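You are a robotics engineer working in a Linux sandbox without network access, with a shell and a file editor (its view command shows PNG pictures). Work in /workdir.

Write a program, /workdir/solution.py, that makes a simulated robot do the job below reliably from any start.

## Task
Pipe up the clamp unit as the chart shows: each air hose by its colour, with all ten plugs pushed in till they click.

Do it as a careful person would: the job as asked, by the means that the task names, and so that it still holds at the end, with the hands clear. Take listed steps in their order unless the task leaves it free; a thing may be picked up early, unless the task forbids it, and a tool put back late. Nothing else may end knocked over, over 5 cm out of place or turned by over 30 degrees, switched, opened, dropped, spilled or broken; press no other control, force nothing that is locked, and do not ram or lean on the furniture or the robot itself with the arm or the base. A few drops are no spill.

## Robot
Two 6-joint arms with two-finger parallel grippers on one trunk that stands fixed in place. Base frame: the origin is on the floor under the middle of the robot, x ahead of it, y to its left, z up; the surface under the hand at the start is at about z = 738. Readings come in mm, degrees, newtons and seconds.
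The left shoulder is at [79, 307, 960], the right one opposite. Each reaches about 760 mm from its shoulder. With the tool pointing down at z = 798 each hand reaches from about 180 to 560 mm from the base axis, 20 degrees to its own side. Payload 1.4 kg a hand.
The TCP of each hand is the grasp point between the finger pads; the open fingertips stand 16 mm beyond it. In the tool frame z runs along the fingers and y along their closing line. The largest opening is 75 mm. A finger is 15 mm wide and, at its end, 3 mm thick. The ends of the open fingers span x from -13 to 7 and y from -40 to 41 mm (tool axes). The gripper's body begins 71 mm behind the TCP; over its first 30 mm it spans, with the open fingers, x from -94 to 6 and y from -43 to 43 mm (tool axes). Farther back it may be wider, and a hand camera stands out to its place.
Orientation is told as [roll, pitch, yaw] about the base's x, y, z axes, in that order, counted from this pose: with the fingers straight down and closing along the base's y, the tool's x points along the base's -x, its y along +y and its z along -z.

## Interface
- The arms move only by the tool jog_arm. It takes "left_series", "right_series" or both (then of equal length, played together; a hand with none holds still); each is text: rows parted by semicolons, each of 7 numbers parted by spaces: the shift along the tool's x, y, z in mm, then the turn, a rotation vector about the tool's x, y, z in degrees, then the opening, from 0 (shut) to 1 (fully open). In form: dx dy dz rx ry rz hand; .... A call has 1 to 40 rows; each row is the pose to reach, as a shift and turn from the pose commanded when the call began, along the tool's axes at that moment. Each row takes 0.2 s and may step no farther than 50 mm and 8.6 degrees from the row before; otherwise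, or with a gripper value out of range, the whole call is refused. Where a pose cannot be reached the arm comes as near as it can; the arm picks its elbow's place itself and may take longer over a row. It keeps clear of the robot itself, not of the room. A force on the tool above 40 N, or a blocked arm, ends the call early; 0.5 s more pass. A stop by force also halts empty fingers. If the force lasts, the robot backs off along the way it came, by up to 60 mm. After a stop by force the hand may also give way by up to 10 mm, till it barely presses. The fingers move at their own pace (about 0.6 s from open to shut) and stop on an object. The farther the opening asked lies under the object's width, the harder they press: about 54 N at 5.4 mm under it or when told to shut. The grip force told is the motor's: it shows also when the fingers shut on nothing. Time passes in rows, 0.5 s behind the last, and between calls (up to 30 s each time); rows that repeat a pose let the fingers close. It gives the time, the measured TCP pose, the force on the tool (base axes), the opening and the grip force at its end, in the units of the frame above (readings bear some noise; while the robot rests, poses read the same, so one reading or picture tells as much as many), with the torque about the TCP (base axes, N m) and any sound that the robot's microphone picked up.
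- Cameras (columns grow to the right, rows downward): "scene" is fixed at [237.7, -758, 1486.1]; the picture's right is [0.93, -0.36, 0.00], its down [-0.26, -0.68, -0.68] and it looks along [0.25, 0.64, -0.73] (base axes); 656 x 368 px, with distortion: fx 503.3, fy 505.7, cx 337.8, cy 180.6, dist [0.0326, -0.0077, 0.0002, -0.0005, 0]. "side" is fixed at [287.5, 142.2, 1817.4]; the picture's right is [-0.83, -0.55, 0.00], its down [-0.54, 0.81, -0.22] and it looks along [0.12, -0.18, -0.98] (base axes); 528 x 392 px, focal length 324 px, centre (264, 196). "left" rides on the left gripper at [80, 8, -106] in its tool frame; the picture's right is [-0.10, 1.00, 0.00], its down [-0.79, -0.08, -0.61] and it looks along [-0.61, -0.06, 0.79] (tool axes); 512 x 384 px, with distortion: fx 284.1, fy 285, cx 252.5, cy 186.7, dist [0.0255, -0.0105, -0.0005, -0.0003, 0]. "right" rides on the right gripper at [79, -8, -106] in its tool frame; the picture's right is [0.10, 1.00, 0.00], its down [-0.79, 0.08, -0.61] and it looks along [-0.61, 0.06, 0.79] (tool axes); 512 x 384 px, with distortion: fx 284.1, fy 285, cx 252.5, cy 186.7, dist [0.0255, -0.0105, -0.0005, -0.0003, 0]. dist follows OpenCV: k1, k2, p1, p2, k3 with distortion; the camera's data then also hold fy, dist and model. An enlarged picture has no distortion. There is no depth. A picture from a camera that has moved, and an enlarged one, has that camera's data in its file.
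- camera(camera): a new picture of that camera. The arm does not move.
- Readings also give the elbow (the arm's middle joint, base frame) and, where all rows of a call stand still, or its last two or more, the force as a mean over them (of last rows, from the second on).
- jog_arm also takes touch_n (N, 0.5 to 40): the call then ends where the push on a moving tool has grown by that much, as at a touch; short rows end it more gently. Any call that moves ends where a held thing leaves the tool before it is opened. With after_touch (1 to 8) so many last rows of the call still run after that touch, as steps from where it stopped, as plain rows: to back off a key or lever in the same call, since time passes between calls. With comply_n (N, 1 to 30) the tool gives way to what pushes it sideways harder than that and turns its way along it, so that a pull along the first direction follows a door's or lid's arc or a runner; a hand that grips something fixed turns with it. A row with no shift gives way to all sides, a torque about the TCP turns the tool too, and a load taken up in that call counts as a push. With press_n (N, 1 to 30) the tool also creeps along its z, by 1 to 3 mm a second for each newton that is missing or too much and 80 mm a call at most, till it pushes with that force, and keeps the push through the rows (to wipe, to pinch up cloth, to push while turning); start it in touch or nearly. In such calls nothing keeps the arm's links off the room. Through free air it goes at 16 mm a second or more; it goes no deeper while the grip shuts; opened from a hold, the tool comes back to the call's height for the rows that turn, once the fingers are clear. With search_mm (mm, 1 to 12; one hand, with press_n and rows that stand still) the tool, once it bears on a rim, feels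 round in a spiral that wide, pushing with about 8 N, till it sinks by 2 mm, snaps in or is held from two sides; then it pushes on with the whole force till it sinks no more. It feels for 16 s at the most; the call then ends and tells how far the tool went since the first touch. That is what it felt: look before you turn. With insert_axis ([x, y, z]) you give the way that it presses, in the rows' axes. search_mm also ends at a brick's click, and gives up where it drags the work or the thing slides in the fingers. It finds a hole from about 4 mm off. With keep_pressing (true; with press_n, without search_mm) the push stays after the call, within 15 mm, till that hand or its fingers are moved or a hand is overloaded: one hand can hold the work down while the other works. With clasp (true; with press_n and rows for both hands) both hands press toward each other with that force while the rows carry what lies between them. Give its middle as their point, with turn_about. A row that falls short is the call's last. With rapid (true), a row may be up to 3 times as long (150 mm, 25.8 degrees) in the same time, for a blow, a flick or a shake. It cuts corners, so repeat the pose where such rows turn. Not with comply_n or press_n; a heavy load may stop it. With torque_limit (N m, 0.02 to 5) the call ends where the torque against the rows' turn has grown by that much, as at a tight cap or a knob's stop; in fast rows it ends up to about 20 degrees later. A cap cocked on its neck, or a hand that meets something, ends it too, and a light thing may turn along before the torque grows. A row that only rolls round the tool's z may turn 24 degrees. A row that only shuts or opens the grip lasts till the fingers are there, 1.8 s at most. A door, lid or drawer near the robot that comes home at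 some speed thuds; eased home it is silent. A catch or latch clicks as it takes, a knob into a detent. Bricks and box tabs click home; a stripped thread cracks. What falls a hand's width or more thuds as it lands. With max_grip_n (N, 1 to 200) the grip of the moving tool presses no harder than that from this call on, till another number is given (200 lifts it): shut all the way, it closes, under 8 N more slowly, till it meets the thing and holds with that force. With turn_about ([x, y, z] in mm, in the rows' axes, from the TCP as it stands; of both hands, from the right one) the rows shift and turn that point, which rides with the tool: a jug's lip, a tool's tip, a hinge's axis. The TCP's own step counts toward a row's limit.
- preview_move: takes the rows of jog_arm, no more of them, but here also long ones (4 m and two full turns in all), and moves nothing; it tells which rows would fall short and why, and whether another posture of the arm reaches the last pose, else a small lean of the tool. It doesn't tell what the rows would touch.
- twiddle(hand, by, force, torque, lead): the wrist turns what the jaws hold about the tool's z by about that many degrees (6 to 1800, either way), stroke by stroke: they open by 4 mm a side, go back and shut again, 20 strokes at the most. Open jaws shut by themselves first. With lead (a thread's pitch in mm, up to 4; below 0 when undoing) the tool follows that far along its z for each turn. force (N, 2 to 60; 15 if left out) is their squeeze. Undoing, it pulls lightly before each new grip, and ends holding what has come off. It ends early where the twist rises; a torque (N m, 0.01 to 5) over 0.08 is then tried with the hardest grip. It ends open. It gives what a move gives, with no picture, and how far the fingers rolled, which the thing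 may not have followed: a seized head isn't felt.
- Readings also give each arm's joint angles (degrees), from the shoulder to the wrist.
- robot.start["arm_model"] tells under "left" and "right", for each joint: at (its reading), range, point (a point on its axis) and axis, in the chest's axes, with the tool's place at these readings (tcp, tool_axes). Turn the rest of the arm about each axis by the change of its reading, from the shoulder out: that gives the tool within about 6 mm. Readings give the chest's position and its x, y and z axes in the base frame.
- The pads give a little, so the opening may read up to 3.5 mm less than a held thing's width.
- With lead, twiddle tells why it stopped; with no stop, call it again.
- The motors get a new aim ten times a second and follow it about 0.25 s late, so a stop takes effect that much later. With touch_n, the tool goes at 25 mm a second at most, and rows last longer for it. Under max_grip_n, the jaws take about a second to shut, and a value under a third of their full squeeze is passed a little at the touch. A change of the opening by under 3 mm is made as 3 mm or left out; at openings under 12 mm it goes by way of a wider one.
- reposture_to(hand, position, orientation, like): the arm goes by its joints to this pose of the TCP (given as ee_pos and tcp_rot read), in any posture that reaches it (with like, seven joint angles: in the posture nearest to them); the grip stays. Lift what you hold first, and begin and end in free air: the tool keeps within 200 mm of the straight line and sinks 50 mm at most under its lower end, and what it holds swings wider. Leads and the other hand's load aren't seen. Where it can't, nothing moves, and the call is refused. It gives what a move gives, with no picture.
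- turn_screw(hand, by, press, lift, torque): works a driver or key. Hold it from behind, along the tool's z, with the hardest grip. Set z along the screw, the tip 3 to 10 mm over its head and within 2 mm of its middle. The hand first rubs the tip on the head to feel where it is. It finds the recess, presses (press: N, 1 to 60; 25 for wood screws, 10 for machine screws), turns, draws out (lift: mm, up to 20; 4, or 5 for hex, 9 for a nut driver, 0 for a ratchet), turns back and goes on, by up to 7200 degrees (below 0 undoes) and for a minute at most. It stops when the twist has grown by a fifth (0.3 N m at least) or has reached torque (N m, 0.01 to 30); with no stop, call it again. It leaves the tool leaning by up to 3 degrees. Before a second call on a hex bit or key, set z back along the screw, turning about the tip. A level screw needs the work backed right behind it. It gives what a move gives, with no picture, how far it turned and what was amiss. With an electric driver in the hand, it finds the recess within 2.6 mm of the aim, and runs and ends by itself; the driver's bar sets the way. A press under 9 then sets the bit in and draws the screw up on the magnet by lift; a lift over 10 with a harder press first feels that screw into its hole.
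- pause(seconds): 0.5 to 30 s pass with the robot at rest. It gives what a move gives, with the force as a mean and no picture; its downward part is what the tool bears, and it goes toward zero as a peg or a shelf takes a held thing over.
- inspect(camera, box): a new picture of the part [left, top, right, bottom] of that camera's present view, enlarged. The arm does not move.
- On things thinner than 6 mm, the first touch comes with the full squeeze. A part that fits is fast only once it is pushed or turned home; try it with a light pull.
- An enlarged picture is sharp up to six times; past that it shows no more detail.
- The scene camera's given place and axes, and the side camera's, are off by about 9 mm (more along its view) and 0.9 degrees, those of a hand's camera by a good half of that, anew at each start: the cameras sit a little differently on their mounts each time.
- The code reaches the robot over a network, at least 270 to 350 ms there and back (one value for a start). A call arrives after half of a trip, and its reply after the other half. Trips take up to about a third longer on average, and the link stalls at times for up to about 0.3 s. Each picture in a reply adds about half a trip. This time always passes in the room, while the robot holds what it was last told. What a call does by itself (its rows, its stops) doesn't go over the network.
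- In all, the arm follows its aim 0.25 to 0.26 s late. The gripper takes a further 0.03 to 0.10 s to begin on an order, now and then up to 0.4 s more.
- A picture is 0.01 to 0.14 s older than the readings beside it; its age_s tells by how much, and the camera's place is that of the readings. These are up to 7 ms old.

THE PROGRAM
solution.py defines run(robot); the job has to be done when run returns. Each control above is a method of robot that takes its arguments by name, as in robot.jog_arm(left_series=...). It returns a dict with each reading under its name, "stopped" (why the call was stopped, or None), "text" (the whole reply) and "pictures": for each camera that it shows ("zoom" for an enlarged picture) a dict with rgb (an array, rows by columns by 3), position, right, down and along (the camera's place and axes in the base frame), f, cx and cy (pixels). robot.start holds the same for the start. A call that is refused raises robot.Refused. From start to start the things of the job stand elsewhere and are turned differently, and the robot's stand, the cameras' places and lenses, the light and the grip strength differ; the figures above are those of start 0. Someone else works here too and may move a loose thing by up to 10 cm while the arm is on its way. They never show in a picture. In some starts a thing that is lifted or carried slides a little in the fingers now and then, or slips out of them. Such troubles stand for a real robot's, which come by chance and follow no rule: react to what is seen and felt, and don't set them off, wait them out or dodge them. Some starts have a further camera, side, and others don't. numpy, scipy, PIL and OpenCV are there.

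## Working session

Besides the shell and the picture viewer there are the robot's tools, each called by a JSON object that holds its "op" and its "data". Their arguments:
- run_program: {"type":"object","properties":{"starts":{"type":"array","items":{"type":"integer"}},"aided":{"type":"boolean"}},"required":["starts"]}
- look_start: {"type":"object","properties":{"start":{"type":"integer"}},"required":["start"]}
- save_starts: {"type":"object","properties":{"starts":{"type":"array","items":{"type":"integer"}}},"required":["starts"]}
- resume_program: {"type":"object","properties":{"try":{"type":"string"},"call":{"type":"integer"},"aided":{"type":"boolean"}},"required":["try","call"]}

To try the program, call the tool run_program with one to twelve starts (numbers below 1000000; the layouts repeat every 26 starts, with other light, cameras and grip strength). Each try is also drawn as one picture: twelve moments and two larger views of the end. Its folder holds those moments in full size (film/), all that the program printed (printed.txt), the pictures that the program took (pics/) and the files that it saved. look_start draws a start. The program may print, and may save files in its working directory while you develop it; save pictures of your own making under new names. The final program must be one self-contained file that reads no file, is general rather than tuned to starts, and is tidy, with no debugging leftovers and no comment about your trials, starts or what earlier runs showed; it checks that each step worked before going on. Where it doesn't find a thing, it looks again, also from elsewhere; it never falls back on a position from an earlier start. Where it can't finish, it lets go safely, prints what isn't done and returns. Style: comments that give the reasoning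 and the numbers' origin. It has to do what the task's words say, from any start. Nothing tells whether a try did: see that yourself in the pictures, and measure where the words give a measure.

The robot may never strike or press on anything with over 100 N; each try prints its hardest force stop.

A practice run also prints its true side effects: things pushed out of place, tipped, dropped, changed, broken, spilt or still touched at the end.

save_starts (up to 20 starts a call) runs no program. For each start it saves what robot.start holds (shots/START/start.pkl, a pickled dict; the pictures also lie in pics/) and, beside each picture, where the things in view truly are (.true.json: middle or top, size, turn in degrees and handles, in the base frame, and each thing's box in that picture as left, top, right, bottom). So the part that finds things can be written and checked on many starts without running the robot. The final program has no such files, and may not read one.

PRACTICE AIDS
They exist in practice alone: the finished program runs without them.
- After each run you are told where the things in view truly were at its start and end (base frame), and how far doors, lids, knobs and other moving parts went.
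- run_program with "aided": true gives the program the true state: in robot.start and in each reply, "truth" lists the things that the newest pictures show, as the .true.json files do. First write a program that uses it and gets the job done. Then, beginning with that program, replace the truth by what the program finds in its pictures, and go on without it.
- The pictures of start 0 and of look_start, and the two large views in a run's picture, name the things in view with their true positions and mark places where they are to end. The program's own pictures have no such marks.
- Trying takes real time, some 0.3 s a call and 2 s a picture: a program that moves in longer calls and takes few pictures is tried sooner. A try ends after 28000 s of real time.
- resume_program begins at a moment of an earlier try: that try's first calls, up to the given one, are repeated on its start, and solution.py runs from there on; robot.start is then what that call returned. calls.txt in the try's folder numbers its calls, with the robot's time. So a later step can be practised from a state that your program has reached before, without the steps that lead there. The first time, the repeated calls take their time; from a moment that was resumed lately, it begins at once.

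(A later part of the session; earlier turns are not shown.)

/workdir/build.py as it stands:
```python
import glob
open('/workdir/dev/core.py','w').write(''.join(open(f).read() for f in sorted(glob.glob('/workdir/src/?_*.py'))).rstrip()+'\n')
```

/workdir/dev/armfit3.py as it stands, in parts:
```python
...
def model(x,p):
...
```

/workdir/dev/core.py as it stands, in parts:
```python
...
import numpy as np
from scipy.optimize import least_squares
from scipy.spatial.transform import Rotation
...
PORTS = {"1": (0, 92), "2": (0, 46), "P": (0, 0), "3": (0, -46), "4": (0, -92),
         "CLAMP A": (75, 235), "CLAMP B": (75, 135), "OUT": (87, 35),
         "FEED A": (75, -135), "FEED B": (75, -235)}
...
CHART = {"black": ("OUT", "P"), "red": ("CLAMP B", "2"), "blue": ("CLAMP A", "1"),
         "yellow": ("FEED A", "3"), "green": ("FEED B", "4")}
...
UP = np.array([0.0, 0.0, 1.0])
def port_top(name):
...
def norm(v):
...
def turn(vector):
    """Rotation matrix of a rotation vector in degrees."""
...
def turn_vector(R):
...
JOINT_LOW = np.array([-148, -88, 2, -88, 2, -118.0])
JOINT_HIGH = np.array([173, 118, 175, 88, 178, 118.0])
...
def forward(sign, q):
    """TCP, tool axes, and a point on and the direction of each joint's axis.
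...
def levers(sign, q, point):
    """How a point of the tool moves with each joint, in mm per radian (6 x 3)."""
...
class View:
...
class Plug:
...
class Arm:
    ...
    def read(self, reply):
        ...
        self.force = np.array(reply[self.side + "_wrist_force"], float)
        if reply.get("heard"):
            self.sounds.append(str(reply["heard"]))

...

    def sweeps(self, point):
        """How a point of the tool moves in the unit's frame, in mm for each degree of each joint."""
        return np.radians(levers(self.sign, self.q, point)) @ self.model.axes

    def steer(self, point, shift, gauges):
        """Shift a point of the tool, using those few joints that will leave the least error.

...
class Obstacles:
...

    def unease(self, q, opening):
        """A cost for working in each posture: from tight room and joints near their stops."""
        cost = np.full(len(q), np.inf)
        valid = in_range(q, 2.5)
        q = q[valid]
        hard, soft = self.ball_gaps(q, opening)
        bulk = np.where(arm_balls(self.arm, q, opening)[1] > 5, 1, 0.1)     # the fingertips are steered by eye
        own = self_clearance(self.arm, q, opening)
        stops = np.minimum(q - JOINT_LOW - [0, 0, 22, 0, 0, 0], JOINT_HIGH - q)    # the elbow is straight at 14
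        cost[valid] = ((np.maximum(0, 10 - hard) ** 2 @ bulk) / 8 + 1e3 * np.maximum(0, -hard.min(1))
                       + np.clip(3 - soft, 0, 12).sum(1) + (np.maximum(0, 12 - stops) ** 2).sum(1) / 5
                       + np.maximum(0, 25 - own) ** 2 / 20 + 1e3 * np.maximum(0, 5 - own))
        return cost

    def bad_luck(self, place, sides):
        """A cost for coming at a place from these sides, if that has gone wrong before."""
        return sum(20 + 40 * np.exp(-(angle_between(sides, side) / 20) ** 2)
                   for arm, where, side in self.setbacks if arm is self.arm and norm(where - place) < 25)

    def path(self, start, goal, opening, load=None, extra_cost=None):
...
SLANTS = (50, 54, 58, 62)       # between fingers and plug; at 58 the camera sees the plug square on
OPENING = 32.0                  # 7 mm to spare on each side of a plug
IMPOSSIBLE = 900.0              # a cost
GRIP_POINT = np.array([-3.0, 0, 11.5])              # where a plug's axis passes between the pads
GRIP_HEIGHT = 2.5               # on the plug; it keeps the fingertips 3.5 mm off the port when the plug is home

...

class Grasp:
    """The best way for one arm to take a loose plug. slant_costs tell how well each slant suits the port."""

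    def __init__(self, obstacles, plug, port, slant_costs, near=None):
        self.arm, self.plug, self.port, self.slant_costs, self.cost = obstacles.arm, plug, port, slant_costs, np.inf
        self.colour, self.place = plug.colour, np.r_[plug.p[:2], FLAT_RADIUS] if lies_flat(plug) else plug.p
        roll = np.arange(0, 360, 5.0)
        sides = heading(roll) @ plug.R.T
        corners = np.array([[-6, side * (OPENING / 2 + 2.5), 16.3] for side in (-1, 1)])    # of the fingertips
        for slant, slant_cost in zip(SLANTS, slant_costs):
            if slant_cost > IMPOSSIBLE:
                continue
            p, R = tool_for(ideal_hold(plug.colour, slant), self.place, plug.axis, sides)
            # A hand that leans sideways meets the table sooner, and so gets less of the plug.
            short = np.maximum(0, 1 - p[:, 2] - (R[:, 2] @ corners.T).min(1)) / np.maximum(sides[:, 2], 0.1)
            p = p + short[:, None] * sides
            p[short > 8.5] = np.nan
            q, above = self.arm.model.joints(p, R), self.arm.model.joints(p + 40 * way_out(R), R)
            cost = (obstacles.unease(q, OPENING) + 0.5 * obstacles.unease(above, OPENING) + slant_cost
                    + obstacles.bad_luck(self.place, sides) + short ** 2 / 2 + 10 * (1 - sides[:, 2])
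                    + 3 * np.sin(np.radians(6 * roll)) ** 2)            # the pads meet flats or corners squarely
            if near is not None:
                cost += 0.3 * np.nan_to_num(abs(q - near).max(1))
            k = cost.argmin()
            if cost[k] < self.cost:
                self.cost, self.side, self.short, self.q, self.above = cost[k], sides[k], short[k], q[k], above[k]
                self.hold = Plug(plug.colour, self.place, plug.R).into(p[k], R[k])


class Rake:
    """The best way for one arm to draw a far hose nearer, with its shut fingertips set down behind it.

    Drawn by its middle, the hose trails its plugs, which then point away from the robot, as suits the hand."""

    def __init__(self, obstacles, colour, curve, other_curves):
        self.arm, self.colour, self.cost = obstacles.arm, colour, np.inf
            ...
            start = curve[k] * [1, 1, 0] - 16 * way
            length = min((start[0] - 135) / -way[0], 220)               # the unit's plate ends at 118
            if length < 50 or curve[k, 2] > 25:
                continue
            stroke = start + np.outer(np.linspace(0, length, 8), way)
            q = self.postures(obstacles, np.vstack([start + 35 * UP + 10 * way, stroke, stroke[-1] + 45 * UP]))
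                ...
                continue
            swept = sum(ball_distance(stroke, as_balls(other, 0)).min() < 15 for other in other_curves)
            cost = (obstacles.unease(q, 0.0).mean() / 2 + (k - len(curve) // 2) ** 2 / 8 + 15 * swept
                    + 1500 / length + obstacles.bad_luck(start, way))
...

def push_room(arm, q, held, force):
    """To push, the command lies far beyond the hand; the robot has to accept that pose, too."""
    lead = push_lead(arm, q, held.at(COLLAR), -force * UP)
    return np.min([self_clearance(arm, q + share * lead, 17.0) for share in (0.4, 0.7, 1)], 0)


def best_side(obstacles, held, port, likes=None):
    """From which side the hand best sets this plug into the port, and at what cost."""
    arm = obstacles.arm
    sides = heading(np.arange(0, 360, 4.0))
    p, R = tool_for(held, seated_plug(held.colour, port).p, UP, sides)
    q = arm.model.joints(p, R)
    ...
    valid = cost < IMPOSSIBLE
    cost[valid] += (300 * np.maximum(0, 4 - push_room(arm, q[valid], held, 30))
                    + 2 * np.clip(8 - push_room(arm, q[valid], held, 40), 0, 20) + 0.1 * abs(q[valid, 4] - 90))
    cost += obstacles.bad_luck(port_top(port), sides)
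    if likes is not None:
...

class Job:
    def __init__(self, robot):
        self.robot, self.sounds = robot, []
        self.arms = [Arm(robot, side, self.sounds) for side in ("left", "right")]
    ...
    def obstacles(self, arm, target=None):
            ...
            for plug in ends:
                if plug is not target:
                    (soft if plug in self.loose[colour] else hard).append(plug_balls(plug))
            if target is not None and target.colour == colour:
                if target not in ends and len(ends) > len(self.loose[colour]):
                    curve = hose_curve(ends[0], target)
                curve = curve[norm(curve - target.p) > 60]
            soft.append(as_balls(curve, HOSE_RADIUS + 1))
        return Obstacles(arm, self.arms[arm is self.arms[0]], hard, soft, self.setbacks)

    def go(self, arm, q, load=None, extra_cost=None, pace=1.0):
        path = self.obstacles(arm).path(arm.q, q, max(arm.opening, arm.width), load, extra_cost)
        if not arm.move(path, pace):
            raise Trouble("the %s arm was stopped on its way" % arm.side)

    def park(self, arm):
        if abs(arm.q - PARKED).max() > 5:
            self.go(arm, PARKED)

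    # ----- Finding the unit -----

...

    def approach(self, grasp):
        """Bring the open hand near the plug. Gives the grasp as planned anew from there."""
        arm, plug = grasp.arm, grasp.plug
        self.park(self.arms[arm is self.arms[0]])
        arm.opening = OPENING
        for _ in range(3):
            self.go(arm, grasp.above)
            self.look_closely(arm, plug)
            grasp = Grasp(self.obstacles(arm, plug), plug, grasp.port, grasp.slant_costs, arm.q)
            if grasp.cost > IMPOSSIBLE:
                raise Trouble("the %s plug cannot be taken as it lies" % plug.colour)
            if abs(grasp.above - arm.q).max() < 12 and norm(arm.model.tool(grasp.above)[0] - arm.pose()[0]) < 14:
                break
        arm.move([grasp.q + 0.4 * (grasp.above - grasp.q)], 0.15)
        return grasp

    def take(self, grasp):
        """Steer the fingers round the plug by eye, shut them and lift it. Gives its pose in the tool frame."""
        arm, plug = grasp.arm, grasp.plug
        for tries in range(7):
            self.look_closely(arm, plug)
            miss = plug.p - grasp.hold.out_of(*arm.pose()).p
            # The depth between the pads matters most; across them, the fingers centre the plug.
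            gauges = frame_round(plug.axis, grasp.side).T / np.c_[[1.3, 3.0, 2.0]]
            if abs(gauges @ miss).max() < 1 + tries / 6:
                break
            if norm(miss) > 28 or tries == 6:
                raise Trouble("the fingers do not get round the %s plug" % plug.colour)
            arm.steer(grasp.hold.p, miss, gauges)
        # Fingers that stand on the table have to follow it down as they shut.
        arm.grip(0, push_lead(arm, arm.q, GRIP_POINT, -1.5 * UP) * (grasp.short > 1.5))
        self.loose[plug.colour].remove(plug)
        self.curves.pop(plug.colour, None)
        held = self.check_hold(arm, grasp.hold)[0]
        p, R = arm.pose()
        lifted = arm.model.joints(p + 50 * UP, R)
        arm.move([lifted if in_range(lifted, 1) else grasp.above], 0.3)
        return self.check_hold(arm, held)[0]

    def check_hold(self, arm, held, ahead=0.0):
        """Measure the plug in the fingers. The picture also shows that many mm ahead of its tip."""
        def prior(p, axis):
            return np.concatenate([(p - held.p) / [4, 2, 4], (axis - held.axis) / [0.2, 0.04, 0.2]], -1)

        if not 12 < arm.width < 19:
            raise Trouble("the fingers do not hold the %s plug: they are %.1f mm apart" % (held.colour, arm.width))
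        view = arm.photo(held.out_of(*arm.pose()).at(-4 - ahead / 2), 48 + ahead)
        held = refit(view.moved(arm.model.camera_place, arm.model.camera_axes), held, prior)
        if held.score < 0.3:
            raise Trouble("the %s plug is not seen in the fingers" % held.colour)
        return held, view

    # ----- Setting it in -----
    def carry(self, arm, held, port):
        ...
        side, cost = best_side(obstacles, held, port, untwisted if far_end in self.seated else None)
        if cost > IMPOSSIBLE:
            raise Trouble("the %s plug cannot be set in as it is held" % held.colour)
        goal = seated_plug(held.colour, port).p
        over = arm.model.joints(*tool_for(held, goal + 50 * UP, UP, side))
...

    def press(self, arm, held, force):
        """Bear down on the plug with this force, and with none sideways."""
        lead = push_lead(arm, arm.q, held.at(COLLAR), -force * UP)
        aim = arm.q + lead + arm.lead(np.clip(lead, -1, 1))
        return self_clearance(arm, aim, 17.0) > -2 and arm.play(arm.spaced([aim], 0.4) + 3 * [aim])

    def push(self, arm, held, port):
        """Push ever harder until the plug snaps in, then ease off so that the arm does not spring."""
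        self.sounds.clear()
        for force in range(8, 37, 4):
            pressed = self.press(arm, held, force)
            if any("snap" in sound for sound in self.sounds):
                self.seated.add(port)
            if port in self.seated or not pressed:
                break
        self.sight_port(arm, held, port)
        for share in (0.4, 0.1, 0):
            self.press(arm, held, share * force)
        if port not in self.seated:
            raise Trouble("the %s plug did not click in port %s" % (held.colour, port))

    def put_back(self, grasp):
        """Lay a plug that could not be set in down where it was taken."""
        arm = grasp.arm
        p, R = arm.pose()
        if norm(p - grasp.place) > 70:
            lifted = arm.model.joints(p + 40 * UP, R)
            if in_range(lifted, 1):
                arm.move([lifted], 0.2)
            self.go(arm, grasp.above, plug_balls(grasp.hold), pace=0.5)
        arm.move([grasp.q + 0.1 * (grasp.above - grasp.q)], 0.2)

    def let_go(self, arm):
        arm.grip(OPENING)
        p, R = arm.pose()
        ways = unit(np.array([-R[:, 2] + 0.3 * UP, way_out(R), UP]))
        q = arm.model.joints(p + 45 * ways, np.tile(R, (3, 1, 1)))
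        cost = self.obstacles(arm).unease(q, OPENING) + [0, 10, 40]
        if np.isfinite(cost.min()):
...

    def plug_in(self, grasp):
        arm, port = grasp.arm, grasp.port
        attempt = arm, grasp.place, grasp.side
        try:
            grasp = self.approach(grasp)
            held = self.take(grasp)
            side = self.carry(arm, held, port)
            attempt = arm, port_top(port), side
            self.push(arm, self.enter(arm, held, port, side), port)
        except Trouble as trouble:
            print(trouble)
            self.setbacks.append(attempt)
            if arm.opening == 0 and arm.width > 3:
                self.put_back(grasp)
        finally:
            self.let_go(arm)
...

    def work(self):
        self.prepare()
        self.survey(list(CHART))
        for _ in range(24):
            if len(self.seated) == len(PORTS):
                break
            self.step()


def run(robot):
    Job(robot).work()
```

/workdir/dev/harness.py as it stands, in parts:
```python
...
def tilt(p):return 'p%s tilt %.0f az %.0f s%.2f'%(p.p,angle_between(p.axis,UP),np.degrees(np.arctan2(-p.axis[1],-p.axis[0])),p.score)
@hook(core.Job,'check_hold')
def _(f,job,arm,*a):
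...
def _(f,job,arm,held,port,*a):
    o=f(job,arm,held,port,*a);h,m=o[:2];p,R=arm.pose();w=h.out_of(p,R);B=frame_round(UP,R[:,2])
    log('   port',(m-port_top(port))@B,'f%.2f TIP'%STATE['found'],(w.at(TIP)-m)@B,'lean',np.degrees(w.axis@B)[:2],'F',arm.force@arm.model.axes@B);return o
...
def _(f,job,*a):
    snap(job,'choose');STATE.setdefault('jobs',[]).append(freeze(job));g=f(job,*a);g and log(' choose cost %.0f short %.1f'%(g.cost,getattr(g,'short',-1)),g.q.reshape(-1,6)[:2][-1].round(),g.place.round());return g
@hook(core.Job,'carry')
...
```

```bash
cd /workdir && cut -c1-260 runs/029_start0/trace.txt | grep -v " move "
```

```text
  5    15 hold 4 True q [-12.  54. 125. -61.  80.  83.] lead [-0.   1.4  0.8  5.   0.8 -0.9] d 40 rot 7 F [0.8 0.7 4.7]
  6    18 hold 10 True q [-12.  53. 125. -61.  80.  83.] lead [-0.   3.6  2.1 12.5  1.9 -2.3] d 99 rot 18 F [-0.7  0.9 13. ]
  7    20 hold 14 True q [-12.  54. 125. -60.  80.  80.] lead [-0.   5.   2.9 17.3  2.8 -3.1] d 137 rot 25 F [-0.8  2.4 18.3]
  8    21 hold 15 True q [-12.  54. 125. -60.  80.  77.] lead [-0.   5.3  3.1 18.3  3.  -3.3] d 145 rot 27 F [ 1.9  1.2 17.7]
  9    23 hold 16 True q [-11.  53. 125. -58.  81.  75.] lead [-0.   5.6  3.2 19.3  3.2 -3.5] d 154 rot 28 F [ 1.7 -0.3 19.8]
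 10    25 hold 17 True q [-11.  53. 125. -58.  81.  75.] lead [-0.   6.   3.4 20.4  3.5 -3.7] d 163 rot 30 F [ 3.3 -0.5 19.2]
 11    27 hold 18 True q [-11.  53. 125. -57.  81.  75.] lead [-0.   6.3  3.6 21.6  3.7 -3.9] d 172 rot 31 F [ 3.2 -0.7 20.7]
 12    28 hold 19 True q [-11.  53. 125. -57.  81.  75.] lead [-0.   6.7  3.8 22.7  3.9 -4.1] d 181 rot 33 F [ 5.  -0.3 20.6]
 13    30 hold 20 True q [-11.  53. 125. -56.  81.  75.] lead [-0.   7.   4.1 23.8  4.1 -4.3] d 190 rot 35 F [ 5.4 -1.1 22.1]
 14    32 hold 21 True q [-11.  52. 124. -54.  82.  75.] lead [-0.   7.4  4.3 24.8  4.4 -4.5] d 198 rot 36 F [ 7.3 -1.  21.1]
 15    33 hold 22 True q [-11.  52. 124. -53.  82.  75.] lead [-0.   7.7  4.5 25.7  4.6 -4.6] d 206 rot 38 F [ 6.7 -0.8 22.1]
 16    35 hold 23 True q [-11.  52. 124. -51.  83.  75.] lead [-0.   8.   4.6 26.4  4.9 -4.8] d 214 rot 39 F [ 7.1 -1.2 24.2]
 17    37 ##   !call 17 jog_arm {'stopped': 'stopped in row 4 (right hand): the arm was blocked (hand on something outside); the commanded pose is now the measured one'}
 18    38 hold 24 False q [-10.  52. 123. -49.  83.  75.] lead [-0.   8.4  4.9 27.2  5.1 -4.9] d 222 rot 41 F [-0.7  0.5 -0.6]
 23    51 jab0 20 True q [-12.  54. 125. -60.  80.  80.] lead [-0.   7.1  4.1 24.7  3.9 -4.5] d 194 rot 36 F [5.6 0.3 9.6]
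 24    54 jab0 24 True q [-11.  54. 125. -59.  81.  78.] lead [-0.   8.5  4.9 29.4  4.7 -5.3] d 230 rot 43 F [ 4.1 -0.6 13.8]
 25    57 jab0 28 True q [-11.  53. 125. -57.  81.  78.] lead [-0.   9.9  5.7 34.   5.5 -6.1] d 266 rot 50 F [ 0.5  3.3 15.4]
 26    59 ##   !call 26 jog_arm {'stopped': 'stopped in row 7 (right hand): the arm was blocked (hand on something outside); the commanded pose is now the measured one'}
 27    60 jab0 32 False q [-11.  53. 124. -57.  82.  78.] lead [-0.  11.4  6.6 39.   6.2 -7. ] d 302 rot 57 F [ 2.   0.  -1.6]
 32    73 jab1 20 True q [-12.  54. 124. -60.  80.  80.] lead [-0.   7.1  4.1 24.7  3.9 -4.5] d 195 rot 36 F [-1.   1.3 15.6]
 33    76 jab1 24 True q [-11.  54. 124. -59.  81.  78.] lead [-0.   8.5  4.9 29.4  4.7 -5.3] d 231 rot 43 F [ 1.8  1.3 15. ]
 34    78 ##   !call 34 jog_arm {'stopped': 'stopped in row 8 (right hand): the arm was blocked (hand on something outside); the commanded pose is now the measured one'}
 35    79 jab1 28 False q [-11.  53. 124. -57.  82.  78.] lead [-0.  10.   5.8 34.1  5.4 -6.1] d 267 rot 50 F [ 0.7  0.5 -0.6]
 40    93 jab2 20 True q [-12.  54. 125. -60.  80.  80.] lead [-0.   7.1  4.1 24.7  3.9 -4.5] d 194 rot 36 F [ 2.5  0.1 14.5]
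 41    96 jab2 24 True q [-11.  53. 124. -58.  82.  78.] lead [-0.   8.5  4.9 29.4  4.6 -5.3] d 232 rot 43 F [-0.7  0.5 17.6]
 42    98 ##   !call 42 jog_arm {'stopped': 'stopped in row 8 (right hand): the arm was blocked (hand on something outside); the commanded pose is now the measured one'}
 43    99 jab2 28 False q [-11.  53. 124. -58.  83.  78.] lead [-0.  10.   5.8 34.4  5.2 -6.2] d 270 rot 50 F [1.3 0.3 0.6]
 46   110 hold 4 True q [-22.  64.  83.   5.  33.  31.] lead [-0.   1.3  0.7  1.   3.3 -0.9] d 24 rot 4 F [-1.2  0.4  5.1]
 47   112 hold 10 True q [-22.  64.  83.   5.  33.  31.] lead [-0.   3.3  1.7  2.5  8.3 -2.2] d 59 rot 10 F [-1.8  0.7  9.4]
 48   114 hold 14 True q [-22.  64.  83.   6.  34.  31.] lead [-0.   4.7  2.3  3.4 11.6 -3.1] d 83 rot 14 F [-2.5  1.5 15.5]
 49   115 hold 16 True q [-22.  64.  83.   6.  34.  31.] lead [-0.   5.3  2.6  3.8 13.3 -3.5] d 95 rot 16 F [-2.2  1.5 16.7]
 50   117 hold 18 True q [-22.  64.  83.   6.  34.  31.] lead [-0.   6.   2.9  4.2 14.9 -4. ] d 107 rot 18 F [ 0.7  0.  17.4]
 51   118 hold 20 True q [-22.  64.  83.   6.  34.  31.] lead [-0.   6.6  3.3  4.7 16.6 -4.4] d 118 rot 20 F [ 1.1  0.8 19.7]
 52   120 hold 22 True q [-22.  64.  83.   6.  34.  31.] lead [-0.   7.3  3.6  5.1 18.3 -4.8] d 130 rot 22 F [ 0.   1.  21.4]
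 53   122 hold 24 True q [-22.  64.  83.   6.  34.  31.] lead [-0.   7.9  3.9  5.5 19.9 -5.3] d 141 rot 24 F [-1.6  2.4 23.1]
 54   124 hold 26 True q [-22.  64.  83.   6.  34.  31.] lead [-0.   8.6  4.2  5.9 21.6 -5.7] d 153 rot 26 F [ 0.   1.6 25.1]
 55   125 hold 28 True q [-22.  64.  83.   6.  34.  31.] lead [-0.   9.2  4.5  6.2 23.4 -6.1] d 164 rot 28 F [ 1.5 -0.5 27.6]
 56   127 hold 30 True q [-22.  64.  83.   6.  34.  31.] lead [-0.   9.9  4.8  6.6 25.1 -6.6] d 175 rot 30 F [ 0.8 -0.2 28.6]
 57   129 hold 32 True q [-22.  64.  83.   6.  34.  31.] lead [-0.  10.5  5.1  6.8 26.8 -7. ] d 185 rot 32 F [-2.   0.5 32.4]
 58   130 hold 34 True q [-22.  65.  83.   7.  35.  31.] lead [-0.  11.1  5.4  7.1 28.5 -7.4] d 196 rot 34 F [ 0.2 -1.5 32.7]
 59   132 ##   !call 59 jog_arm {'stopped': 'stopped in row 3 (right hand): the arm was blocked (hand on something outside); the commanded pose is now the measured one'}
 60   133 hold 36 False q [-22.  65.  83.   7.  35.  31.] lead [-0.  11.8  5.7  7.6 30.2 -7.8] d 208 rot 36 F [-0.1 -0.1  1.8]
 63   144 hold 4 True q [-11.  46. 110. -15.  84.  81.] lead [-0.   1.4  0.9  3.5  1.1 -0.6] d 35 rot 6 F [-0.2  0.9  3.2]
 64   146 hold 10 True q [-11.  46. 110. -15.  84.  81.] lead [-0.   3.6  2.2  8.8  2.8 -1.6] d 86 rot 15 F [1.4 0.5 9. ]
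 65   148 hold 14 True q [-11.  46. 110. -14.  84.  81.] lead [-0.   5.   3.1 12.2  3.9 -2.2] d 118 rot 21 F [ 1.5 -0.4 10.9]
 66   150 hold 15 True q [-11.  46. 111. -14.  84.  81.] lead [-0.   5.3  3.3 12.9  4.2 -2.4] d 126 rot 22 F [ 2.7 -0.3 11.1]
 67   151 hold 16 True q [-11.  46. 111. -14.  84.  81.] lead [-0.   5.6  3.5 13.7  4.5 -2.5] d 133 rot 23 F [ 3.1  0.1 13.3]
 68   153 hold 17 True q [-11.  46. 111. -14.  84.  81.] lead [-0.   6.   3.7 14.6  4.8 -2.7] d 141 rot 25 F [ 2.7  0.4 15.5]
 69   155 hold 18 True q [-11.  47. 111. -14.  84.  81.] lead [-0.   6.3  3.9 15.3  5.1 -2.8] d 148 rot 26 F [ 1.5  0.8 16.3]
 70   156 hold 19 True q [-11.  47. 111. -14.  84.  81.] lead [-0.   6.7  4.1 16.2  5.3 -3. ] d 156 rot 27 F [ 2.4  0.  18. ]
 71   158 hold 20 True q [-11.  47. 111. -14.  84.  81.] lead [-0.   7.   4.3 17.   5.6 -3.1] d 164 rot 29 F [ 0.6 -0.3 18.3]
 72   160 hold 21 True q [-11.  47. 111. -14.  84.  81.] lead [-0.   7.4  4.5 17.8  5.9 -3.3] d 171 rot 30 F [ 3.2 -0.6 18.4]
 73   162 hold 22 True q [-11.  47. 111. -14.  84.  81.] lead [-0.   7.7  4.7 18.6  6.2 -3.4] d 179 rot 32 F [-0.2  0.9 20.9]
 74   163 hold 23 True q [-11.  47. 111. -14.  84.  81.] lead [-0.   8.   4.9 19.4  6.5 -3.6] d 186 rot 33 F [ 0.1  0.  21.5]
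 75   165 hold 24 True q [-11.  47. 111. -14.  84.  81.] lead [-0.   8.4  5.1 20.1  6.8 -3.7] d 193 rot 34 F [ 1.9 -0.5 21.9]
 76   167 hold 25 True q [-11.  47. 111. -14.  84.  81.] lead [-0.   8.7  5.3 20.8  7.1 -3.8] d 199 rot 36 F [ 2.5  0.6 24.4]
 77   168 hold 26 True q [-11.  47. 111. -14.  84.  81.] lead [-0.   9.   5.5 21.6  7.4 -4. ] d 207 rot 37 F [ 0.7  0.2 25.1]
 78   170 hold 27 True q [-11.  47. 111. -14.  84.  81.] lead [-0.   9.4  5.7 22.4  7.7 -4.1] d 214 rot 38 F [ 2.1 -0.5 24.3]
 79   172 ##   !call 79 jog_arm {'stopped': 'stopped in row 4 (right hand): the arm was blocked (hand on something outside); the commanded pose is now the measured one'}
 80   173 hold 28 False q [-11.  47. 111. -14.  84.  81.] lead [-0.   9.7  5.9 23.3  7.9 -4.3] d 221 rot 40 F [ 0.3  0.5 -0.6]
```

```bash
cd /workdir
python3 - <<'E'
import re
def sub(f,a,b):
    s=open(f).read();assert s.count(a)==1,(f,a,s.count(a));open(f,'w').write(s.replace(a,b))
def fun(f,name,new):
    s=open(f).read()
    m=re.search(r'^( *)(def|class) %s\b.*?(?=^\1(def |class |# -----|@)|^\S|\Z)'%name,s,re.S|re.M)
    old=m.group(0);tail=old[len(old.rstrip()):]
    open(f,'w').write(s[:m.start()]+new.strip('\n').rstrip()+tail+s[m.end():])
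open('dev/ed.py','w').write('''import re,glob
def path(k):return glob.glob('/workdir/src/%s_*.py'%k)[0]
def sub(k,a,b):
    f=path(k);s=open(f).read();assert s.count(a)==1,(f,a,s.count(a));open(f,'w').write(s.replace(a,b))
def fun(k,name,new):
    f=path(k);L=open(f).read().split('\\n')
    I=[i for i,l in enumerate(L) if re.match(r' *(def|class) %s\\b'%name,l)];assert len(I)==1,(name,I)
    i=I[0];ind=len(L[i])-len(L[i].lstrip());j=i+1
    while j<len(L) and (not L[j].strip() or len(L[j])-len(L[j].lstrip())>ind):j+=1
    k=j
    while not L[k-1].strip():k-=1
    L[i:(k if new.strip() else j)]=new.strip('\\n').rstrip().split('\\n') if new.strip() else []
    open(f,'w').write('\\n'.join(L))
''')
E
cd dev && python3 - <<'E'
from ed import *
fun('e','play','''
    def play(self, commands):
        """Send one row for each set of joint angles. False if the robot cut them short."""
        for first in range(0, len(commands), 40):
            part = commands[first:first + 40]
            try:
                reply = self.robot.jog_arm(**self.series(part))
            except self.robot.Refused:
                return False
            self.read(reply)
            self.command = part[-1]
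            if reply["stopped"] or "out of reach" in reply["text"]:
                self.resync()
                return False
        return True
''')
fun('e','sweeps','''
    def sweeps(self, point):
        """For a degree of each joint: the shift of this point of the tool, then its turn, in the unit's frame."""
        axes = forward(self.sign, self.q)[3]
        return np.c_[np.radians(levers(self.sign, self.q, point)) @ self.model.axes, axes @ self.model.axes]
''')
fun('e','steer','''
    def steer(self, point, change, gauges):
        """Shift and turn the tool about a point of it, using those few joints that will leave the least error.

        Each row of gauges is a direction of change divided by the error that can be borne in it."""
        effect, wanted = self.sweeps(point) @ gauges.T, gauges @ change
        options = []
        for used in itertools.product((0, 1), repeat=6):
            part = effect * np.c_[list(used)]
            turns = np.linalg.solve(part @ part.T + 0.01 * np.eye(6), part @ wanted) * used
            error = np.sum((turns @ part - wanted) ** 2) + np.sum((SCATTER[:, None] * part) ** 2) + 0.01 * turns @ turns
            options.append((error, turns))
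        self.creep(min(options[1:], key=lambda option: option[0])[1])
''')
sub('a','from scipy.optimize import','from scipy.linalg import block_diag\nfrom scipy.optimize import')
fun('f','unease','''
    def unease(self, q, opening):
        """A cost for working in each posture: from tight room, a hidden plug and joints near their stops."""
        cost = np.full(len(q), np.inf)
        valid = in_range(q, 2.5)
        q = q[valid]
        sight = as_balls(np.linspace(self.arm.model.camera_place, 0, 9)[1:-1], 0)
        hard, soft = self.ball_gaps(q, opening, sight)
        in_sight = np.minimum(hard, soft)[:, -len(sight):].min(1)
        hard, soft = hard[:, :-len(sight)], soft[:, :-len(sight)]
        bulk = np.where(arm_balls(self.arm, q, opening)[1] > 5, 1, 0.1)     # the fingertips are steered by eye
        own = self_clearance(self.arm, q, opening)
        stops = np.minimum(q - JOINT_LOW - [0, 0, 22, 0, 0, 0], JOINT_HIGH - q)    # the elbow is straight at 14
        cost[valid] = ((np.maximum(0, 10 - hard) ** 2 @ bulk) / 8 + 1e3 * np.maximum(0, -hard.min(1))
                       + np.clip(3 - soft, 0, 20).sum(1) + 3 * np.clip(7 - in_sight, 0, 12)
                       + (np.maximum(0, 12 - stops) ** 2).sum(1) / 5
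                       + np.maximum(0, 25 - own) ** 2 / 20 + 1e3 * np.maximum(0, 5 - own))
        return cost
''')
fun('g','Grasp','''
class Grasp:
    """The best way for one arm to take a loose plug. slant_costs tell how well each slant suits the port.

    The hand may also come at the plug askew, which adds to its reach: the fingers then turn it as they shut."""

    def __init__(self, obstacles, plug, port, slant_costs, near=None):
        self.arm, self.plug, self.port, self.slant_costs, self.cost = obstacles.arm, plug, port, slant_costs, np.inf
        self.colour, self.place = plug.colour, np.r_[plug.p[:2], FLAT_RADIUS] if lies_flat(plug) else plug.p
        roll = np.arange(0, 360, 5.0)
        sides = heading(roll) @ plug.R.T
        side_costs = (obstacles.bad_luck(self.place, sides) + 10 * (1 - sides[:, 2])
                      + 3 * np.sin(np.radians(6 * roll)) ** 2)          # the pads meet flats or corners squarely
        for skew, (slant, slant_cost) in itertools.product(SKEWS, zip(SLANTS, slant_costs)):
            cost = side_costs + slant_cost + (skew / 6) ** 2
            if cost.min() > min(self.cost, IMPOSSIBLE):
                continue
            hold, opening = ideal_hold(plug.colour, slant), OPENING + 0.4 * abs(skew)
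            p, R = tool_for(hold, self.place, turn(skew * sides) @ plug.axis, sides)
            # A hand that leans sideways meets the table sooner, and so gets less of the plug.
            corners = np.array([FINGER_CORNERS[0] + [0, side * (opening / 2 + 2.5), 0] for side in (-1, 1)])
            short = np.maximum(0, 1 - p[:, 2] - (R[:, 2] @ corners.T).min(1)) / np.maximum(sides[:, 2], 0.1)
            p = p + short[:, None] * sides
            between = p[:, None] + np.linspace(*corners, 7) @ np.swapaxes(R, 1, 2)
            cost += 1.5 * short ** 2 + 10 * np.maximum(0, 3 - ball_distance(between, obstacles.soft).min(1))
            p[(short > 8.5) | (cost > self.cost)] = np.nan
            q, above = self.arm.model.joints(p, R), self.arm.model.joints(p + 40 * way_out(R), R)
            cost += obstacles.unease(q, opening) + 0.5 * obstacles.unease(above, opening)
            if near is not None:
                cost += 0.3 * np.nan_to_num(abs(q - near).max(1))
            k = cost.argmin()
            if cost[k] < self.cost:
                self.cost, self.side, self.short, self.q, self.above = cost[k], sides[k], short[k], q[k], above[k]
                self.opening, self.hold = opening, Plug(plug.colour, (self.place - p[k]) @ R[k], hold.R)
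''')
sub('g','OPENING = 32.0 ','SKEWS = (0, 14, -14, 28, -28)   # with more, the hexagon would wedge between the pads by its corners\nOPENING = 32.0 ')
sub('g','GRIP_HEIGHT = 2.5','FINGER_CORNERS = np.array([[-6, 0, 16.3], [7, 0, 16.3]])\nGRIP_HEIGHT = 2.5')
sub('g','''            length = min((start[0] - 135) / -way[0], 220)               # the unit's plate ends at 118
            if length < 50 or curve[k, 2] > 25:
                continue
''','''            length = min((start[0] - 145) / -way[0], 220)               # the unit's plate ends at 118
            if length < 40 or curve[k, 2] > 25:
                continue
            steps = np.arange(0, length, 4)
            met = steps[ball_distance(start + np.outer(steps, way), as_balls(other_curves, 0)) < 12]
            if len(met) and met[0] > 70:                                # stop short of the next hose if that helps
                length, met = met[0] - 25, []
''')
sub('g','''            swept = sum(ball_distance(stroke, as_balls(other, 0)).min() < 15 for other in other_curves)
''','')
sub('g','+ 15 * swept','+ 150 * (len(met) > 0)')
fun('g','push_room','''
def push_room(arm, q, held, force):
    """To push, the command lies far beyond the hand; the robot has to accept that pose, too."""
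    lead = push_lead(arm, q, held.at(COLLAR), -force * UP)
    return np.min([self_clearance(arm, q + share * lead, 17.0) for share in (0.4, 0.7, 1)], 0)


def overreach(arm, q, command):
    """Over 1 where the robot, after half a second, takes the arm for blocked: at 205 mm or 28 degrees of lead."""
    return np.maximum(norm(forward(arm.sign, command)[0] - forward(arm.sign, q)[0]) / 205, abs(command - q).max(-1) / 28)
''')
sub('g','''    cost[valid] += (300 * np.maximum(0, 4 - push_room(arm, q[valid], held, 30))
                    + 2 * np.clip(8 - push_room(arm, q[valid], held, 40), 0, 20) + 0.1 * abs(q[valid, 4] - 90))
''','''    q = q[valid]
    strength = 20 / overreach(arm, q, q + arm.lead(1) + push_lead(arm, q, held.at(COLLAR), -20 * UP))
    cost[valid] += (300 * np.maximum(0, 4 - push_room(arm, q, held, 28))       # a plug takes up to 25 N
                    + 2 * np.clip(8 - push_room(arm, q, held, 38), 0, 20) + np.maximum(0, 28 - strength) ** 2 / 4)
''')
# ---- job
sub('h','''            if target is not None and target.colour == colour:
                if target not in ends and len(ends) > len(self.loose[colour]):
                    curve = hose_curve(ends[0], target)
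                curve = curve[norm(curve - target.p) > 60]
            soft.append(as_balls(curve, HOSE_RADIUS + 1))
''','''            if target is not None and target.colour == colour:
                if target not in ends and len(ends) > len(self.loose[colour]):
                    curve = hose_curve(ends[0], target)
                soft.append(as_balls(curve[norm(curve - target.p) > 60], HOSE_RADIUS + 1))
            else:                                   # the top of an arch is known to about 15 mm only
                soft.append(np.c_[curve, np.interp(curve[:, 2], (70, 170), (HOSE_RADIUS + 1, 15))])
''')
sub('h','''                if plug is not target:
                    (soft if plug in self.loose[colour] else hard).append(plug_balls(plug))
''','''                if plug not in self.loose[colour]:  # next to a seated plug the hose hardly gives way
                    hard += [plug_balls(plug), as_balls(plug.at(HOSE_END + np.array([8, 18])), HOSE_RADIUS)]
                elif plug is not target:
                    soft.append(plug_balls(plug))
''')
fun('h','go','''
    def go(self, arm, q, load=None, extra_cost=None, pace=1.0):
        if is_parked(arm):
            arm.resync()                            # a stop of the other arm may have reset this one's command
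        path = self.obstacles(arm).path(arm.q, q, max(arm.opening, arm.width), load, extra_cost)
        if not arm.move(path, pace):
            raise Trouble("the %s arm was stopped on its way" % arm.side)
''')
fun('h','park','''
    def park(self, arm):
        if not is_parked(arm):
            self.go(arm, PARKED)
''')
sub('h','''class Job:''','''def is_parked(arm):
    return abs(arm.q - PARKED).max() < 5


class Job:''')
fun('h','approach','''
    def approach(self, grasp):
        """Bring the open hand near the plug. Gives the grasp as planned anew from there."""
        arm, plug = grasp.arm, grasp.plug
        self.park(self.arms[arm is self.arms[0]])
        arm.opening = grasp.opening
        for _ in range(3):
            self.go(arm, grasp.above)
            self.look_closely(arm, plug)
            grasp = Grasp(self.obstacles(arm, plug), plug, grasp.port, grasp.slant_costs, arm.q)
            if grasp.cost > IMPOSSIBLE:
                raise Trouble("the %s plug cannot be taken as it lies" % plug.colour)
            arm.opening = grasp.opening
            if abs(grasp.above - arm.q).max() < 12 and norm(arm.model.tool(grasp.above)[0] - arm.pose()[0]) < 14:
                break
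        arm.move([grasp.q + 0.4 * (grasp.above - grasp.q)], 0.15)
        return grasp
''')
fun('h','take','''
    def take(self, grasp):
        """Steer the fingers round the plug by eye and shut them. Gives its pose in the tool frame."""
        arm, plug, axes = grasp.arm, grasp.plug, grasp.arm.model.tool(grasp.q)[1]
        # The depth between the pads matters most; across them, the fingers centre the plug.
        gauges = block_diag((axes @ grasp.hold.R).T / np.c_[[1.3, 3.0, 2.0]], np.eye(3) / 4)
        for tries in range(7):
            self.look_closely(arm, plug)
            p, R = arm.pose()
            miss = np.r_[plug.p - p - R @ grasp.hold.p, turn_vector(axes @ R.T)]
            if abs(gauges[:3] @ miss).max() < 1 + tries / 6:
                break
            if norm(miss[:3]) > 35 or tries == 6:
                raise Trouble("the fingers do not get round the %s plug" % plug.colour)
            arm.steer(grasp.hold.p, miss, gauges)
        # Fingers that stand on the table have to follow it down as they shut.
        arm.grip(0, push_lead(arm, arm.q, GRIP_POINT, -1.5 * UP) * (grasp.short > 1.5))
        self.loose[plug.colour].remove(plug)
        self.curves.pop(plug.colour, None)
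        return self.check_hold(arm, grasp.hold)[0]

    def lift(self, arm, height):
        """Raise the hand straight up. Gives how far it rose: held fast, it pulls with a newton for some 6 mm."""
        p, R = arm.pose()
        q = arm.model.joints(p + height * UP, R)
        if not in_range(q, 1):                      # at the end of its reach the shoulder alone has to do
            q = arm.q + np.eye(6)[1] * height / arm.sweeps(GRIP_POINT)[1, 2]
        arm.move([q], 0.25)
        return arm.pose()[0][2] - p[2]
''')
fun('h','check_hold','''
    def check_hold(self, arm, held, ahead=0.0):
        """Measure the plug in the fingers. The picture also shows that many mm ahead of its tip."""
        def prior(p, axis):
            return np.concatenate([(p - held.p) / [4, 2, 4], (axis - held.axis) / [0.2, 0.04, 0.2]], -1)

        if not 12 < arm.width < 19:
            raise Trouble("the fingers do not hold the %s plug: they are %.1f mm apart" % (held.colour, arm.width))
        view = arm.photo(held.out_of(*arm.pose()).at(-4 - ahead / 2), 48 + ahead)
        found = refit(view.moved(arm.model.camera_place, arm.model.camera_axes), held, prior)
        # A fit much worse than the last one means that a hose hangs in front of the camera.
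        return (found if found.score > min(0.55, held.score - 0.1) else held), view
''')
sub('h','''        if cost > IMPOSSIBLE:
            raise Trouble("the %s plug cannot be set in as it is held" % held.colour)
''','''        if cost > IMPOSSIBLE or ((FINGER_CORNERS - held.p) @ held.axis).min() < COLLAR:
            raise Trouble("the %s plug cannot be set in as it is held" % held.colour)
''')
fun('h','enter','''
    def aim(self, arm, held, port, offset):
        """Steer the arc on which the shoulder lowers the tip through the port's mouth, with the plug upright.

        Gives the hold, and the shoulder's turn that puts the tip 3 mm deep."""
        for tries in range(9):
            held, miss = self.sight_port(arm, held, port)
            miss = np.r_[miss + offset, np.degrees(np.cross(arm.pose()[1] @ held.axis, UP))]
            fall = arm.sweeps(held.at(TIP))[1]
            off_arc = np.eye(6) - np.outer(fall / fall[2], np.eye(6)[2])
            gauges = np.vstack([off_arc[:2] / 0.6, off_arc[3:5] / 1.5, np.eye(6)[2] / 5])
            errors = norm((gauges[:4] @ miss).reshape(2, 2)) / [1, 1.3]
            if errors.max() < 1 + (tries / 6) ** 2 and -20 < miss[2] < -1:
                return held, (miss[2] - 3) / fall[2]
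            if tries > 2 and norm(miss[:3] + 6 * UP) > 14:
                break
            arm.steer(held.at(TIP), miss + 6 * fall / fall[2], gauges)
        raise Trouble("something keeps the %s plug from port %s" % (held.colour, port))

    def enter(self, arm, held, port, side):
        """Set the nipple into the port. One joint alone lowers it, whose arc friction cannot bend."""
        held = self.check_hold(arm, held)[0]
        for ahead, aside in ((0, 0), (0, 0), (1.3, 0), (-1.3, 0), (0, 1), (0, -1), (2.5, 0), (-2.5, 0)):
            hover = arm.model.joints(*tool_for(held, port_top(port) + (9 - TIP) * UP, UP, side))
            if not in_range(hover, 0.5) or abs(hover - arm.q).max() > 30:
                raise Trouble("the %s plug has turned too far in the fingers" % held.colour)
            arm.move([hover], 0.15)
            held, drop = self.aim(arm, held, port, ahead * side + aside * np.cross(UP, side) - 0.7 * UP)
            arm.creep(np.eye(6)[1] * drop, free=False)
            self.press(arm, held, 4)
            held, miss = self.sight_port(arm, held, port)
            if miss[2] > 2 and norm(miss[:2]) < 4:
                return held
        raise Trouble("the %s plug did not find port %s" % (held.colour, port))
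''')
fun('h','press','''
    def press(self, arm, held, force):
        """Bear down on the plug with this force, and with none sideways."""
        lead = push_lead(arm, arm.q, held.at(COLLAR), -force * UP)
        lead += arm.lead(np.clip(lead, -1, 1))
        excess = overreach(arm, arm.q, arm.q + lead)
        if excess > 1.35 or self_clearance(arm, arm.q + lead, 17.0) < -2:
            return False
        if excess < 1:
            return arm.play(arm.spaced([arm.q + lead], 0.4) + 3 * [arm.q + lead])
        return arm.play(arm.spaced([arm.q + lead, arm.q + 0.8 * lead / excess]))     # a jab, too short to count as blocked
''')
fun('h','push','''
    def push(self, arm, held, port):
        """Push ever harder until the plug snaps in, then ease off so that the arm does not spring."""
        for force in (8, 12, 16, 19, 22, 25, 28, 31, 34):
            if "snap" in self.sounds or not self.press(arm, held, force):
                break
        for share in (0.35, 0.1, 0):
            self.press(arm, held, share * force)
        if "snap" not in self.sounds:
            raise Trouble("the %s plug did not click in port %s" % (held.colour, port))

    def set_in(self, arm, held, port):
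        """Take the held plug to its port and push it home, from another side if need be."""
        self.lift(arm, 50)
        for _ in range(3):
            held = self.check_hold(arm, held)[0]
            side = self.carry(arm, held, port)
            self.sounds.discard("snap")
            try:
                held = self.enter(arm, held, port, side)
                self.push(arm, held, port)
            except Trouble as trouble:
                print(trouble)
                home = norm(held.out_of(*arm.pose()).at(COLLAR) - port_top(port)) < 5
                if self.lift(arm, 30) > 8 or not home:          # else it sits fast, and the click went unheard
                    self.setbacks.append((arm, port_top(port), side))
                    self.lift(arm, 25)
                    continue
            self.seated.add(port)
            return
        raise Trouble("the %s plug does not go into port %s" % (held.colour, port))
''')
fun('h','put_back','''
    def put_back(self, grasp):
        """Lay a plug that could not be set in down where it was taken."""
        arm = grasp.arm
        if norm(arm.pose()[0] - grasp.place) > 70:
            self.go(arm, grasp.above, plug_balls(grasp.hold), pace=0.5)
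        arm.move([grasp.q + 0.1 * (grasp.above - grasp.q)], 0.2)
''')
fun('h','plug_in','''
    def plug_in(self, grasp):
        arm = grasp.arm
        attempt = arm, grasp.place, grasp.side
        try:
            grasp = self.approach(grasp)
            self.set_in(arm, self.take(grasp), grasp.port)
        except Trouble:
            self.setbacks.append(attempt)
            if arm.opening == 0 and arm.width > 3:
                self.put_back(grasp)
            raise
        finally:
            self.let_go(arm)
''')
sub('h','''        arm.grip(OPENING)
        p, R = arm.pose()
        ways''','''        arm.grip(max(arm.opening, arm.width + 15))
        p, R = arm.pose()
        ways''')
fun('h','step','''
    def step(self, option):
        if isinstance(option, Rake):
            print("drawing the %s hose nearer with the %s arm" % (option.colour, option.arm.side))
            self.setbacks.append((option.arm, option.place, option.side))   # counts if the hose stays put
            self.fetch(option)
        else:
            print("taking the %s hose to port %s with the %s arm" % (option.colour, option.port, option.arm.side))
            self.plug_in(option)
''')
fun('h','work','''
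    def work(self):
        """Look, choose and act, until all plugs are in or twelve rounds in a row have seated none."""
        self.prepare()
        wanted, idle = list(CHART), 0
        while len(self.seated) < len(PORTS) and idle < 12:
            before = len(self.seated)
            try:
                self.survey(wanted)
                option = self.choose()
                wanted = [option.colour] if option else list(CHART)
                if option is None:
                    idle += 3
                    raise Trouble("no plug is found within reach")
                self.step(option)
            except Trouble as trouble:
                print(trouble)
            idle = 0 if len(self.seated) > before else idle + 1

    def finish(self):
        for arm in self.arms:
            try:
                self.park(arm)
            except Trouble as trouble:
                print(trouble)
        left = ["%s into %s" % (colour, port) for colour in CHART for port in CHART[colour] if port not in self.seated]
        print("not done: " + ", ".join(left) if left else "all ten plugs have clicked in")
''')
fun('h','run','''
def run(robot):
    job = Job(robot)
    try:
        job.work()
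    except Trouble as trouble:
        print(trouble)
    finally:
        job.finish()
''')
sub('h','self.robot, self.sounds = robot, []','self.robot, self.sounds = robot, set()')
sub('e','''        if reply.get("heard"):
            self.sounds.append(str(reply["heard"]))''','''        self.sounds.update(sound for sound in ("snap", "pop") if sound in str(reply.get("heard")))''')
s=open('harness.py').read()
s=s.replace("h,m=o[:2];p,R=arm.pose();w=h.out_of(p,R);","h,m=o[:2];p,R=arm.pose();w=h.out_of(p,R);m=m+w.at(TIP);")
s=s.replace("""' choose cost %.0f short %.1f'%(g.cost,getattr(g,'short',-1))""","""' choose cost %.0f short %.1f op %.0f'%(g.cost,getattr(g,'short',-1),getattr(g,'opening',0))""")
open('harness.py','w').write(s)
E
cd .. && python3 build.py && cd dev && cat > t.py <<'E'
from util import *
for run in('028_start12','028_start3','028_start0'):
    PH,K=load(run)
    for i in range(min(8,len(K['jobs'])-1)):
        job=thaw(K,i);t=time.time();g=job.choose()
        print(run,i,type(g).__name__,g and (g.colour,g.arm.side,getattr(g,'port',''),round(g.cost),round(getattr(g,'short',-1),1),getattr(g,'opening',0),g.place.round()),'%.1f'%(time.time()-t))
E
python3 t.py; cat t_side.py
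```

```text
from util import *
B=pickle.load(open('boards.pkl','rb'))
for k in sorted(B,key=lambda k:B[k][0][0]):
    job=fakejob(*B[k][0]);s='%3d (%3.0f,%4.0f,%3.0f)'%(k,*np.array(B[k][0])[[0,1,3]]);w=0
    for c in('black','red','yellow','blue','green'):
        for port in CHART[c][::-1]:
            o=[(best_side(job.obstacles(a),ideal_hold(c,sl),port)[::-1]+(a.side[0],sl)) for a in job.arms for sl in(50,54,58)]
            b=min(o,key=lambda x:x[0]);s+=' %4.0f%s%d%+4.0f'%(min(b[0],9999),b[2],b[3],np.degrees(np.arctan2(-b[1][1],-b[1][0])));job.seated.add(port);w=max(w,b[0])
    if w>25:print(s)Traceback (most recent call last):
  File "/workdir/dev/t.py", line 5, in <module>
    job=thaw(K,i);t=time.time();g=job.choose()
                                  ~~~~~~~~~~^^
  File "/workdir/dev/core.py", line 1452, in choose
    for cost, option in self.options(colour):
                        ~~~~~~~~~~~~^^^^^^^^
  File "/workdir/dev/core.py", line 1430, in options
    slant_costs = [best_side(at_port, ideal_hold(colour, slant), port)[1] + abs(slant - 56) / 2
                   ~~~~~~~~~^^^^^^^^^^^^^^^^^^^^^^^^^^^^^^^^^^^^^^^^^^
  File "/workdir/dev/core.py", line 1210, in best_side
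    strength = 20 / overreach(arm, q, q + arm.lead(1) + push_lead(arm, q, held.at(COLLAR), -20 * UP))
                                          ^^^^^^^^
AttributeError: 'Fake' object has no attribute 'lead'
```

```bash
cd /workdir/dev && python3 - <<'E'
from ed import *
sub('g','q + arm.lead(1) + push','q + LEADS[1] + push')
E
cat > t_side.py <<'E'
from util import *
B=pickle.load(open('boards.pkl','rb'));order=sys.argv[1].split(',') if len(sys.argv)>1 else ('black','red','blue','yellow','green')
for k in sorted(B,key=lambda k:B[k][0][0]):
    job=fakejob(*B[k][0]);s='%3d (%3.0f,%4.0f,%3.0f)'%(k,*np.array(B[k][0])[[0,1,3]]);w=0
    for c in order:
        for port in CHART[c][::-1]:
            o=[(best_side(job.obstacles(a,seated_plug(c,port)),ideal_hold(c,sl),port)[::-1]+(a.side[0],sl)) for a in job.arms for sl in(50,54,58)]
            b=min(o,key=lambda x:x[0]);s+=' %4.0f%s%+4.0f'%(min(b[0],9999),b[2],np.degrees(np.arctan2(-b[1][1],-b[1][0])));job.seated.add(port);w=max(w,b[0])
        job.curves[c]=hose_curve(*job.ends(c))
    if w>35:print(s)
E
python3 ../build.py && python3 t.py; time python3 t_side.py
```

```text
028_start12 0 Rake ('black', 'left', '', 39, -1, 0, array([189., -72.,   0.])) 0.8
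028_start12 1 Grasp ('black', 'left', 'P', 65, np.float64(0.6), 43.2, array([163.,  97.,   8.])) 0.7
028_start12 2 Grasp ('black', 'left', 'P', 52, np.float64(0.7), 43.2, array([162.,  98.,   8.])) 0.7
028_start12 3 Grasp ('yellow', 'left', '3', 11, np.float64(2.1), 32.0, array([173., 295.,   8.])) 2.2
028_start12 4 Grasp ('yellow', 'right', 'FEED A', 5, np.float64(0.0), 32.0, array([ 186., -181.,   20.])) 0.3
028_start12 5 Grasp ('black', 'left', 'P', 75, np.float64(0.6), 43.2, array([127., 100.,   8.])) 0.8
028_start12 6 Grasp ('black', 'left', 'P', 63, np.float64(0.5), 43.2, array([127., 100.,   8.])) 0.8
028_start12 7 Grasp ('red', 'left', 'CLAMP B', 9, np.float64(0.0), 32.0, array([201., 184.,  16.])) 0.2
028_start3 0 Grasp ('black', 'right', 'P', 2, np.float64(0.0), 32.0, array([ 150., -221.,    8.])) 0.6
028_start3 1 Grasp ('black', 'left', 'OUT', 6, np.float64(0.0), 32.0, array([189., 130.,  20.])) 0.2
028_start3 2 Grasp ('red', 'right', '2', 3, np.float64(0.0), 32.0, array([ 228., -241.,    8.])) 2.1
028_start3 3 Grasp ('red', 'right', 'CLAMP B', 13, np.float64(0.0), 32.0, array([226.,  84.,  19.])) 0.2
028_start3 4 Grasp ('blue', 'right', '1', 11, np.float64(0.8), 37.6, array([185., -75.,   8.])) 2.0
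028_start3 5 Grasp ('blue', 'left', 'CLAMP A', 6, np.float64(0.0), 32.0, array([185., 216.,  20.])) 0.2
028_start3 6 Rake ('yellow', 'right', '', 13, -1, 0, array([283., 109.,   0.])) 1.0
028_start3 7 Grasp ('yellow', 'right', '3', 26, np.float64(0.5), 32.0, array([151., -43.,   8.])) 0.7
028_start0 0 Grasp ('black', 'right', 'P', 4, np.float64(0.5), 32.0, array([ 158., -184.,    8.])) 0.5
112 (218,-182,-11)    0l-124    0l-112    0l-116    0l-128   51l-104    0l-116  539r+104    4r +76 1089l-108   29r-100
 19 (222,  15,  8)    0r+136    0r+132    1l-136    0l-116   87l-132    0l -88    0r+128    0r+108   28r+104    0r +88
  2 (225,  20, -4)    0r+148    0l-120    0l-120    0l-104   33l-104    0l -80    0r+140    0r+120   80r+124    0r +96
106 (226,  23, -4)    0r+148    0l-120    0l-120    0l-104   30l-104    0l -80    0r+140    0r+120   76r+124    0r +96
  8 (232,-189,-11)    0r+112    0l-112    0l-112    0l-128   28l -96    0l-116   14r+100    0r +72  186l-104    8r +56
  7 (274, -86,  4)    0l-148    0l-136    0l-112    0l-128   41l-112    0l-112    0r+108    0r +88    0r +84    0r +72
real	0m29.541s
user	0m47.770s
sys	0m0.941s
```

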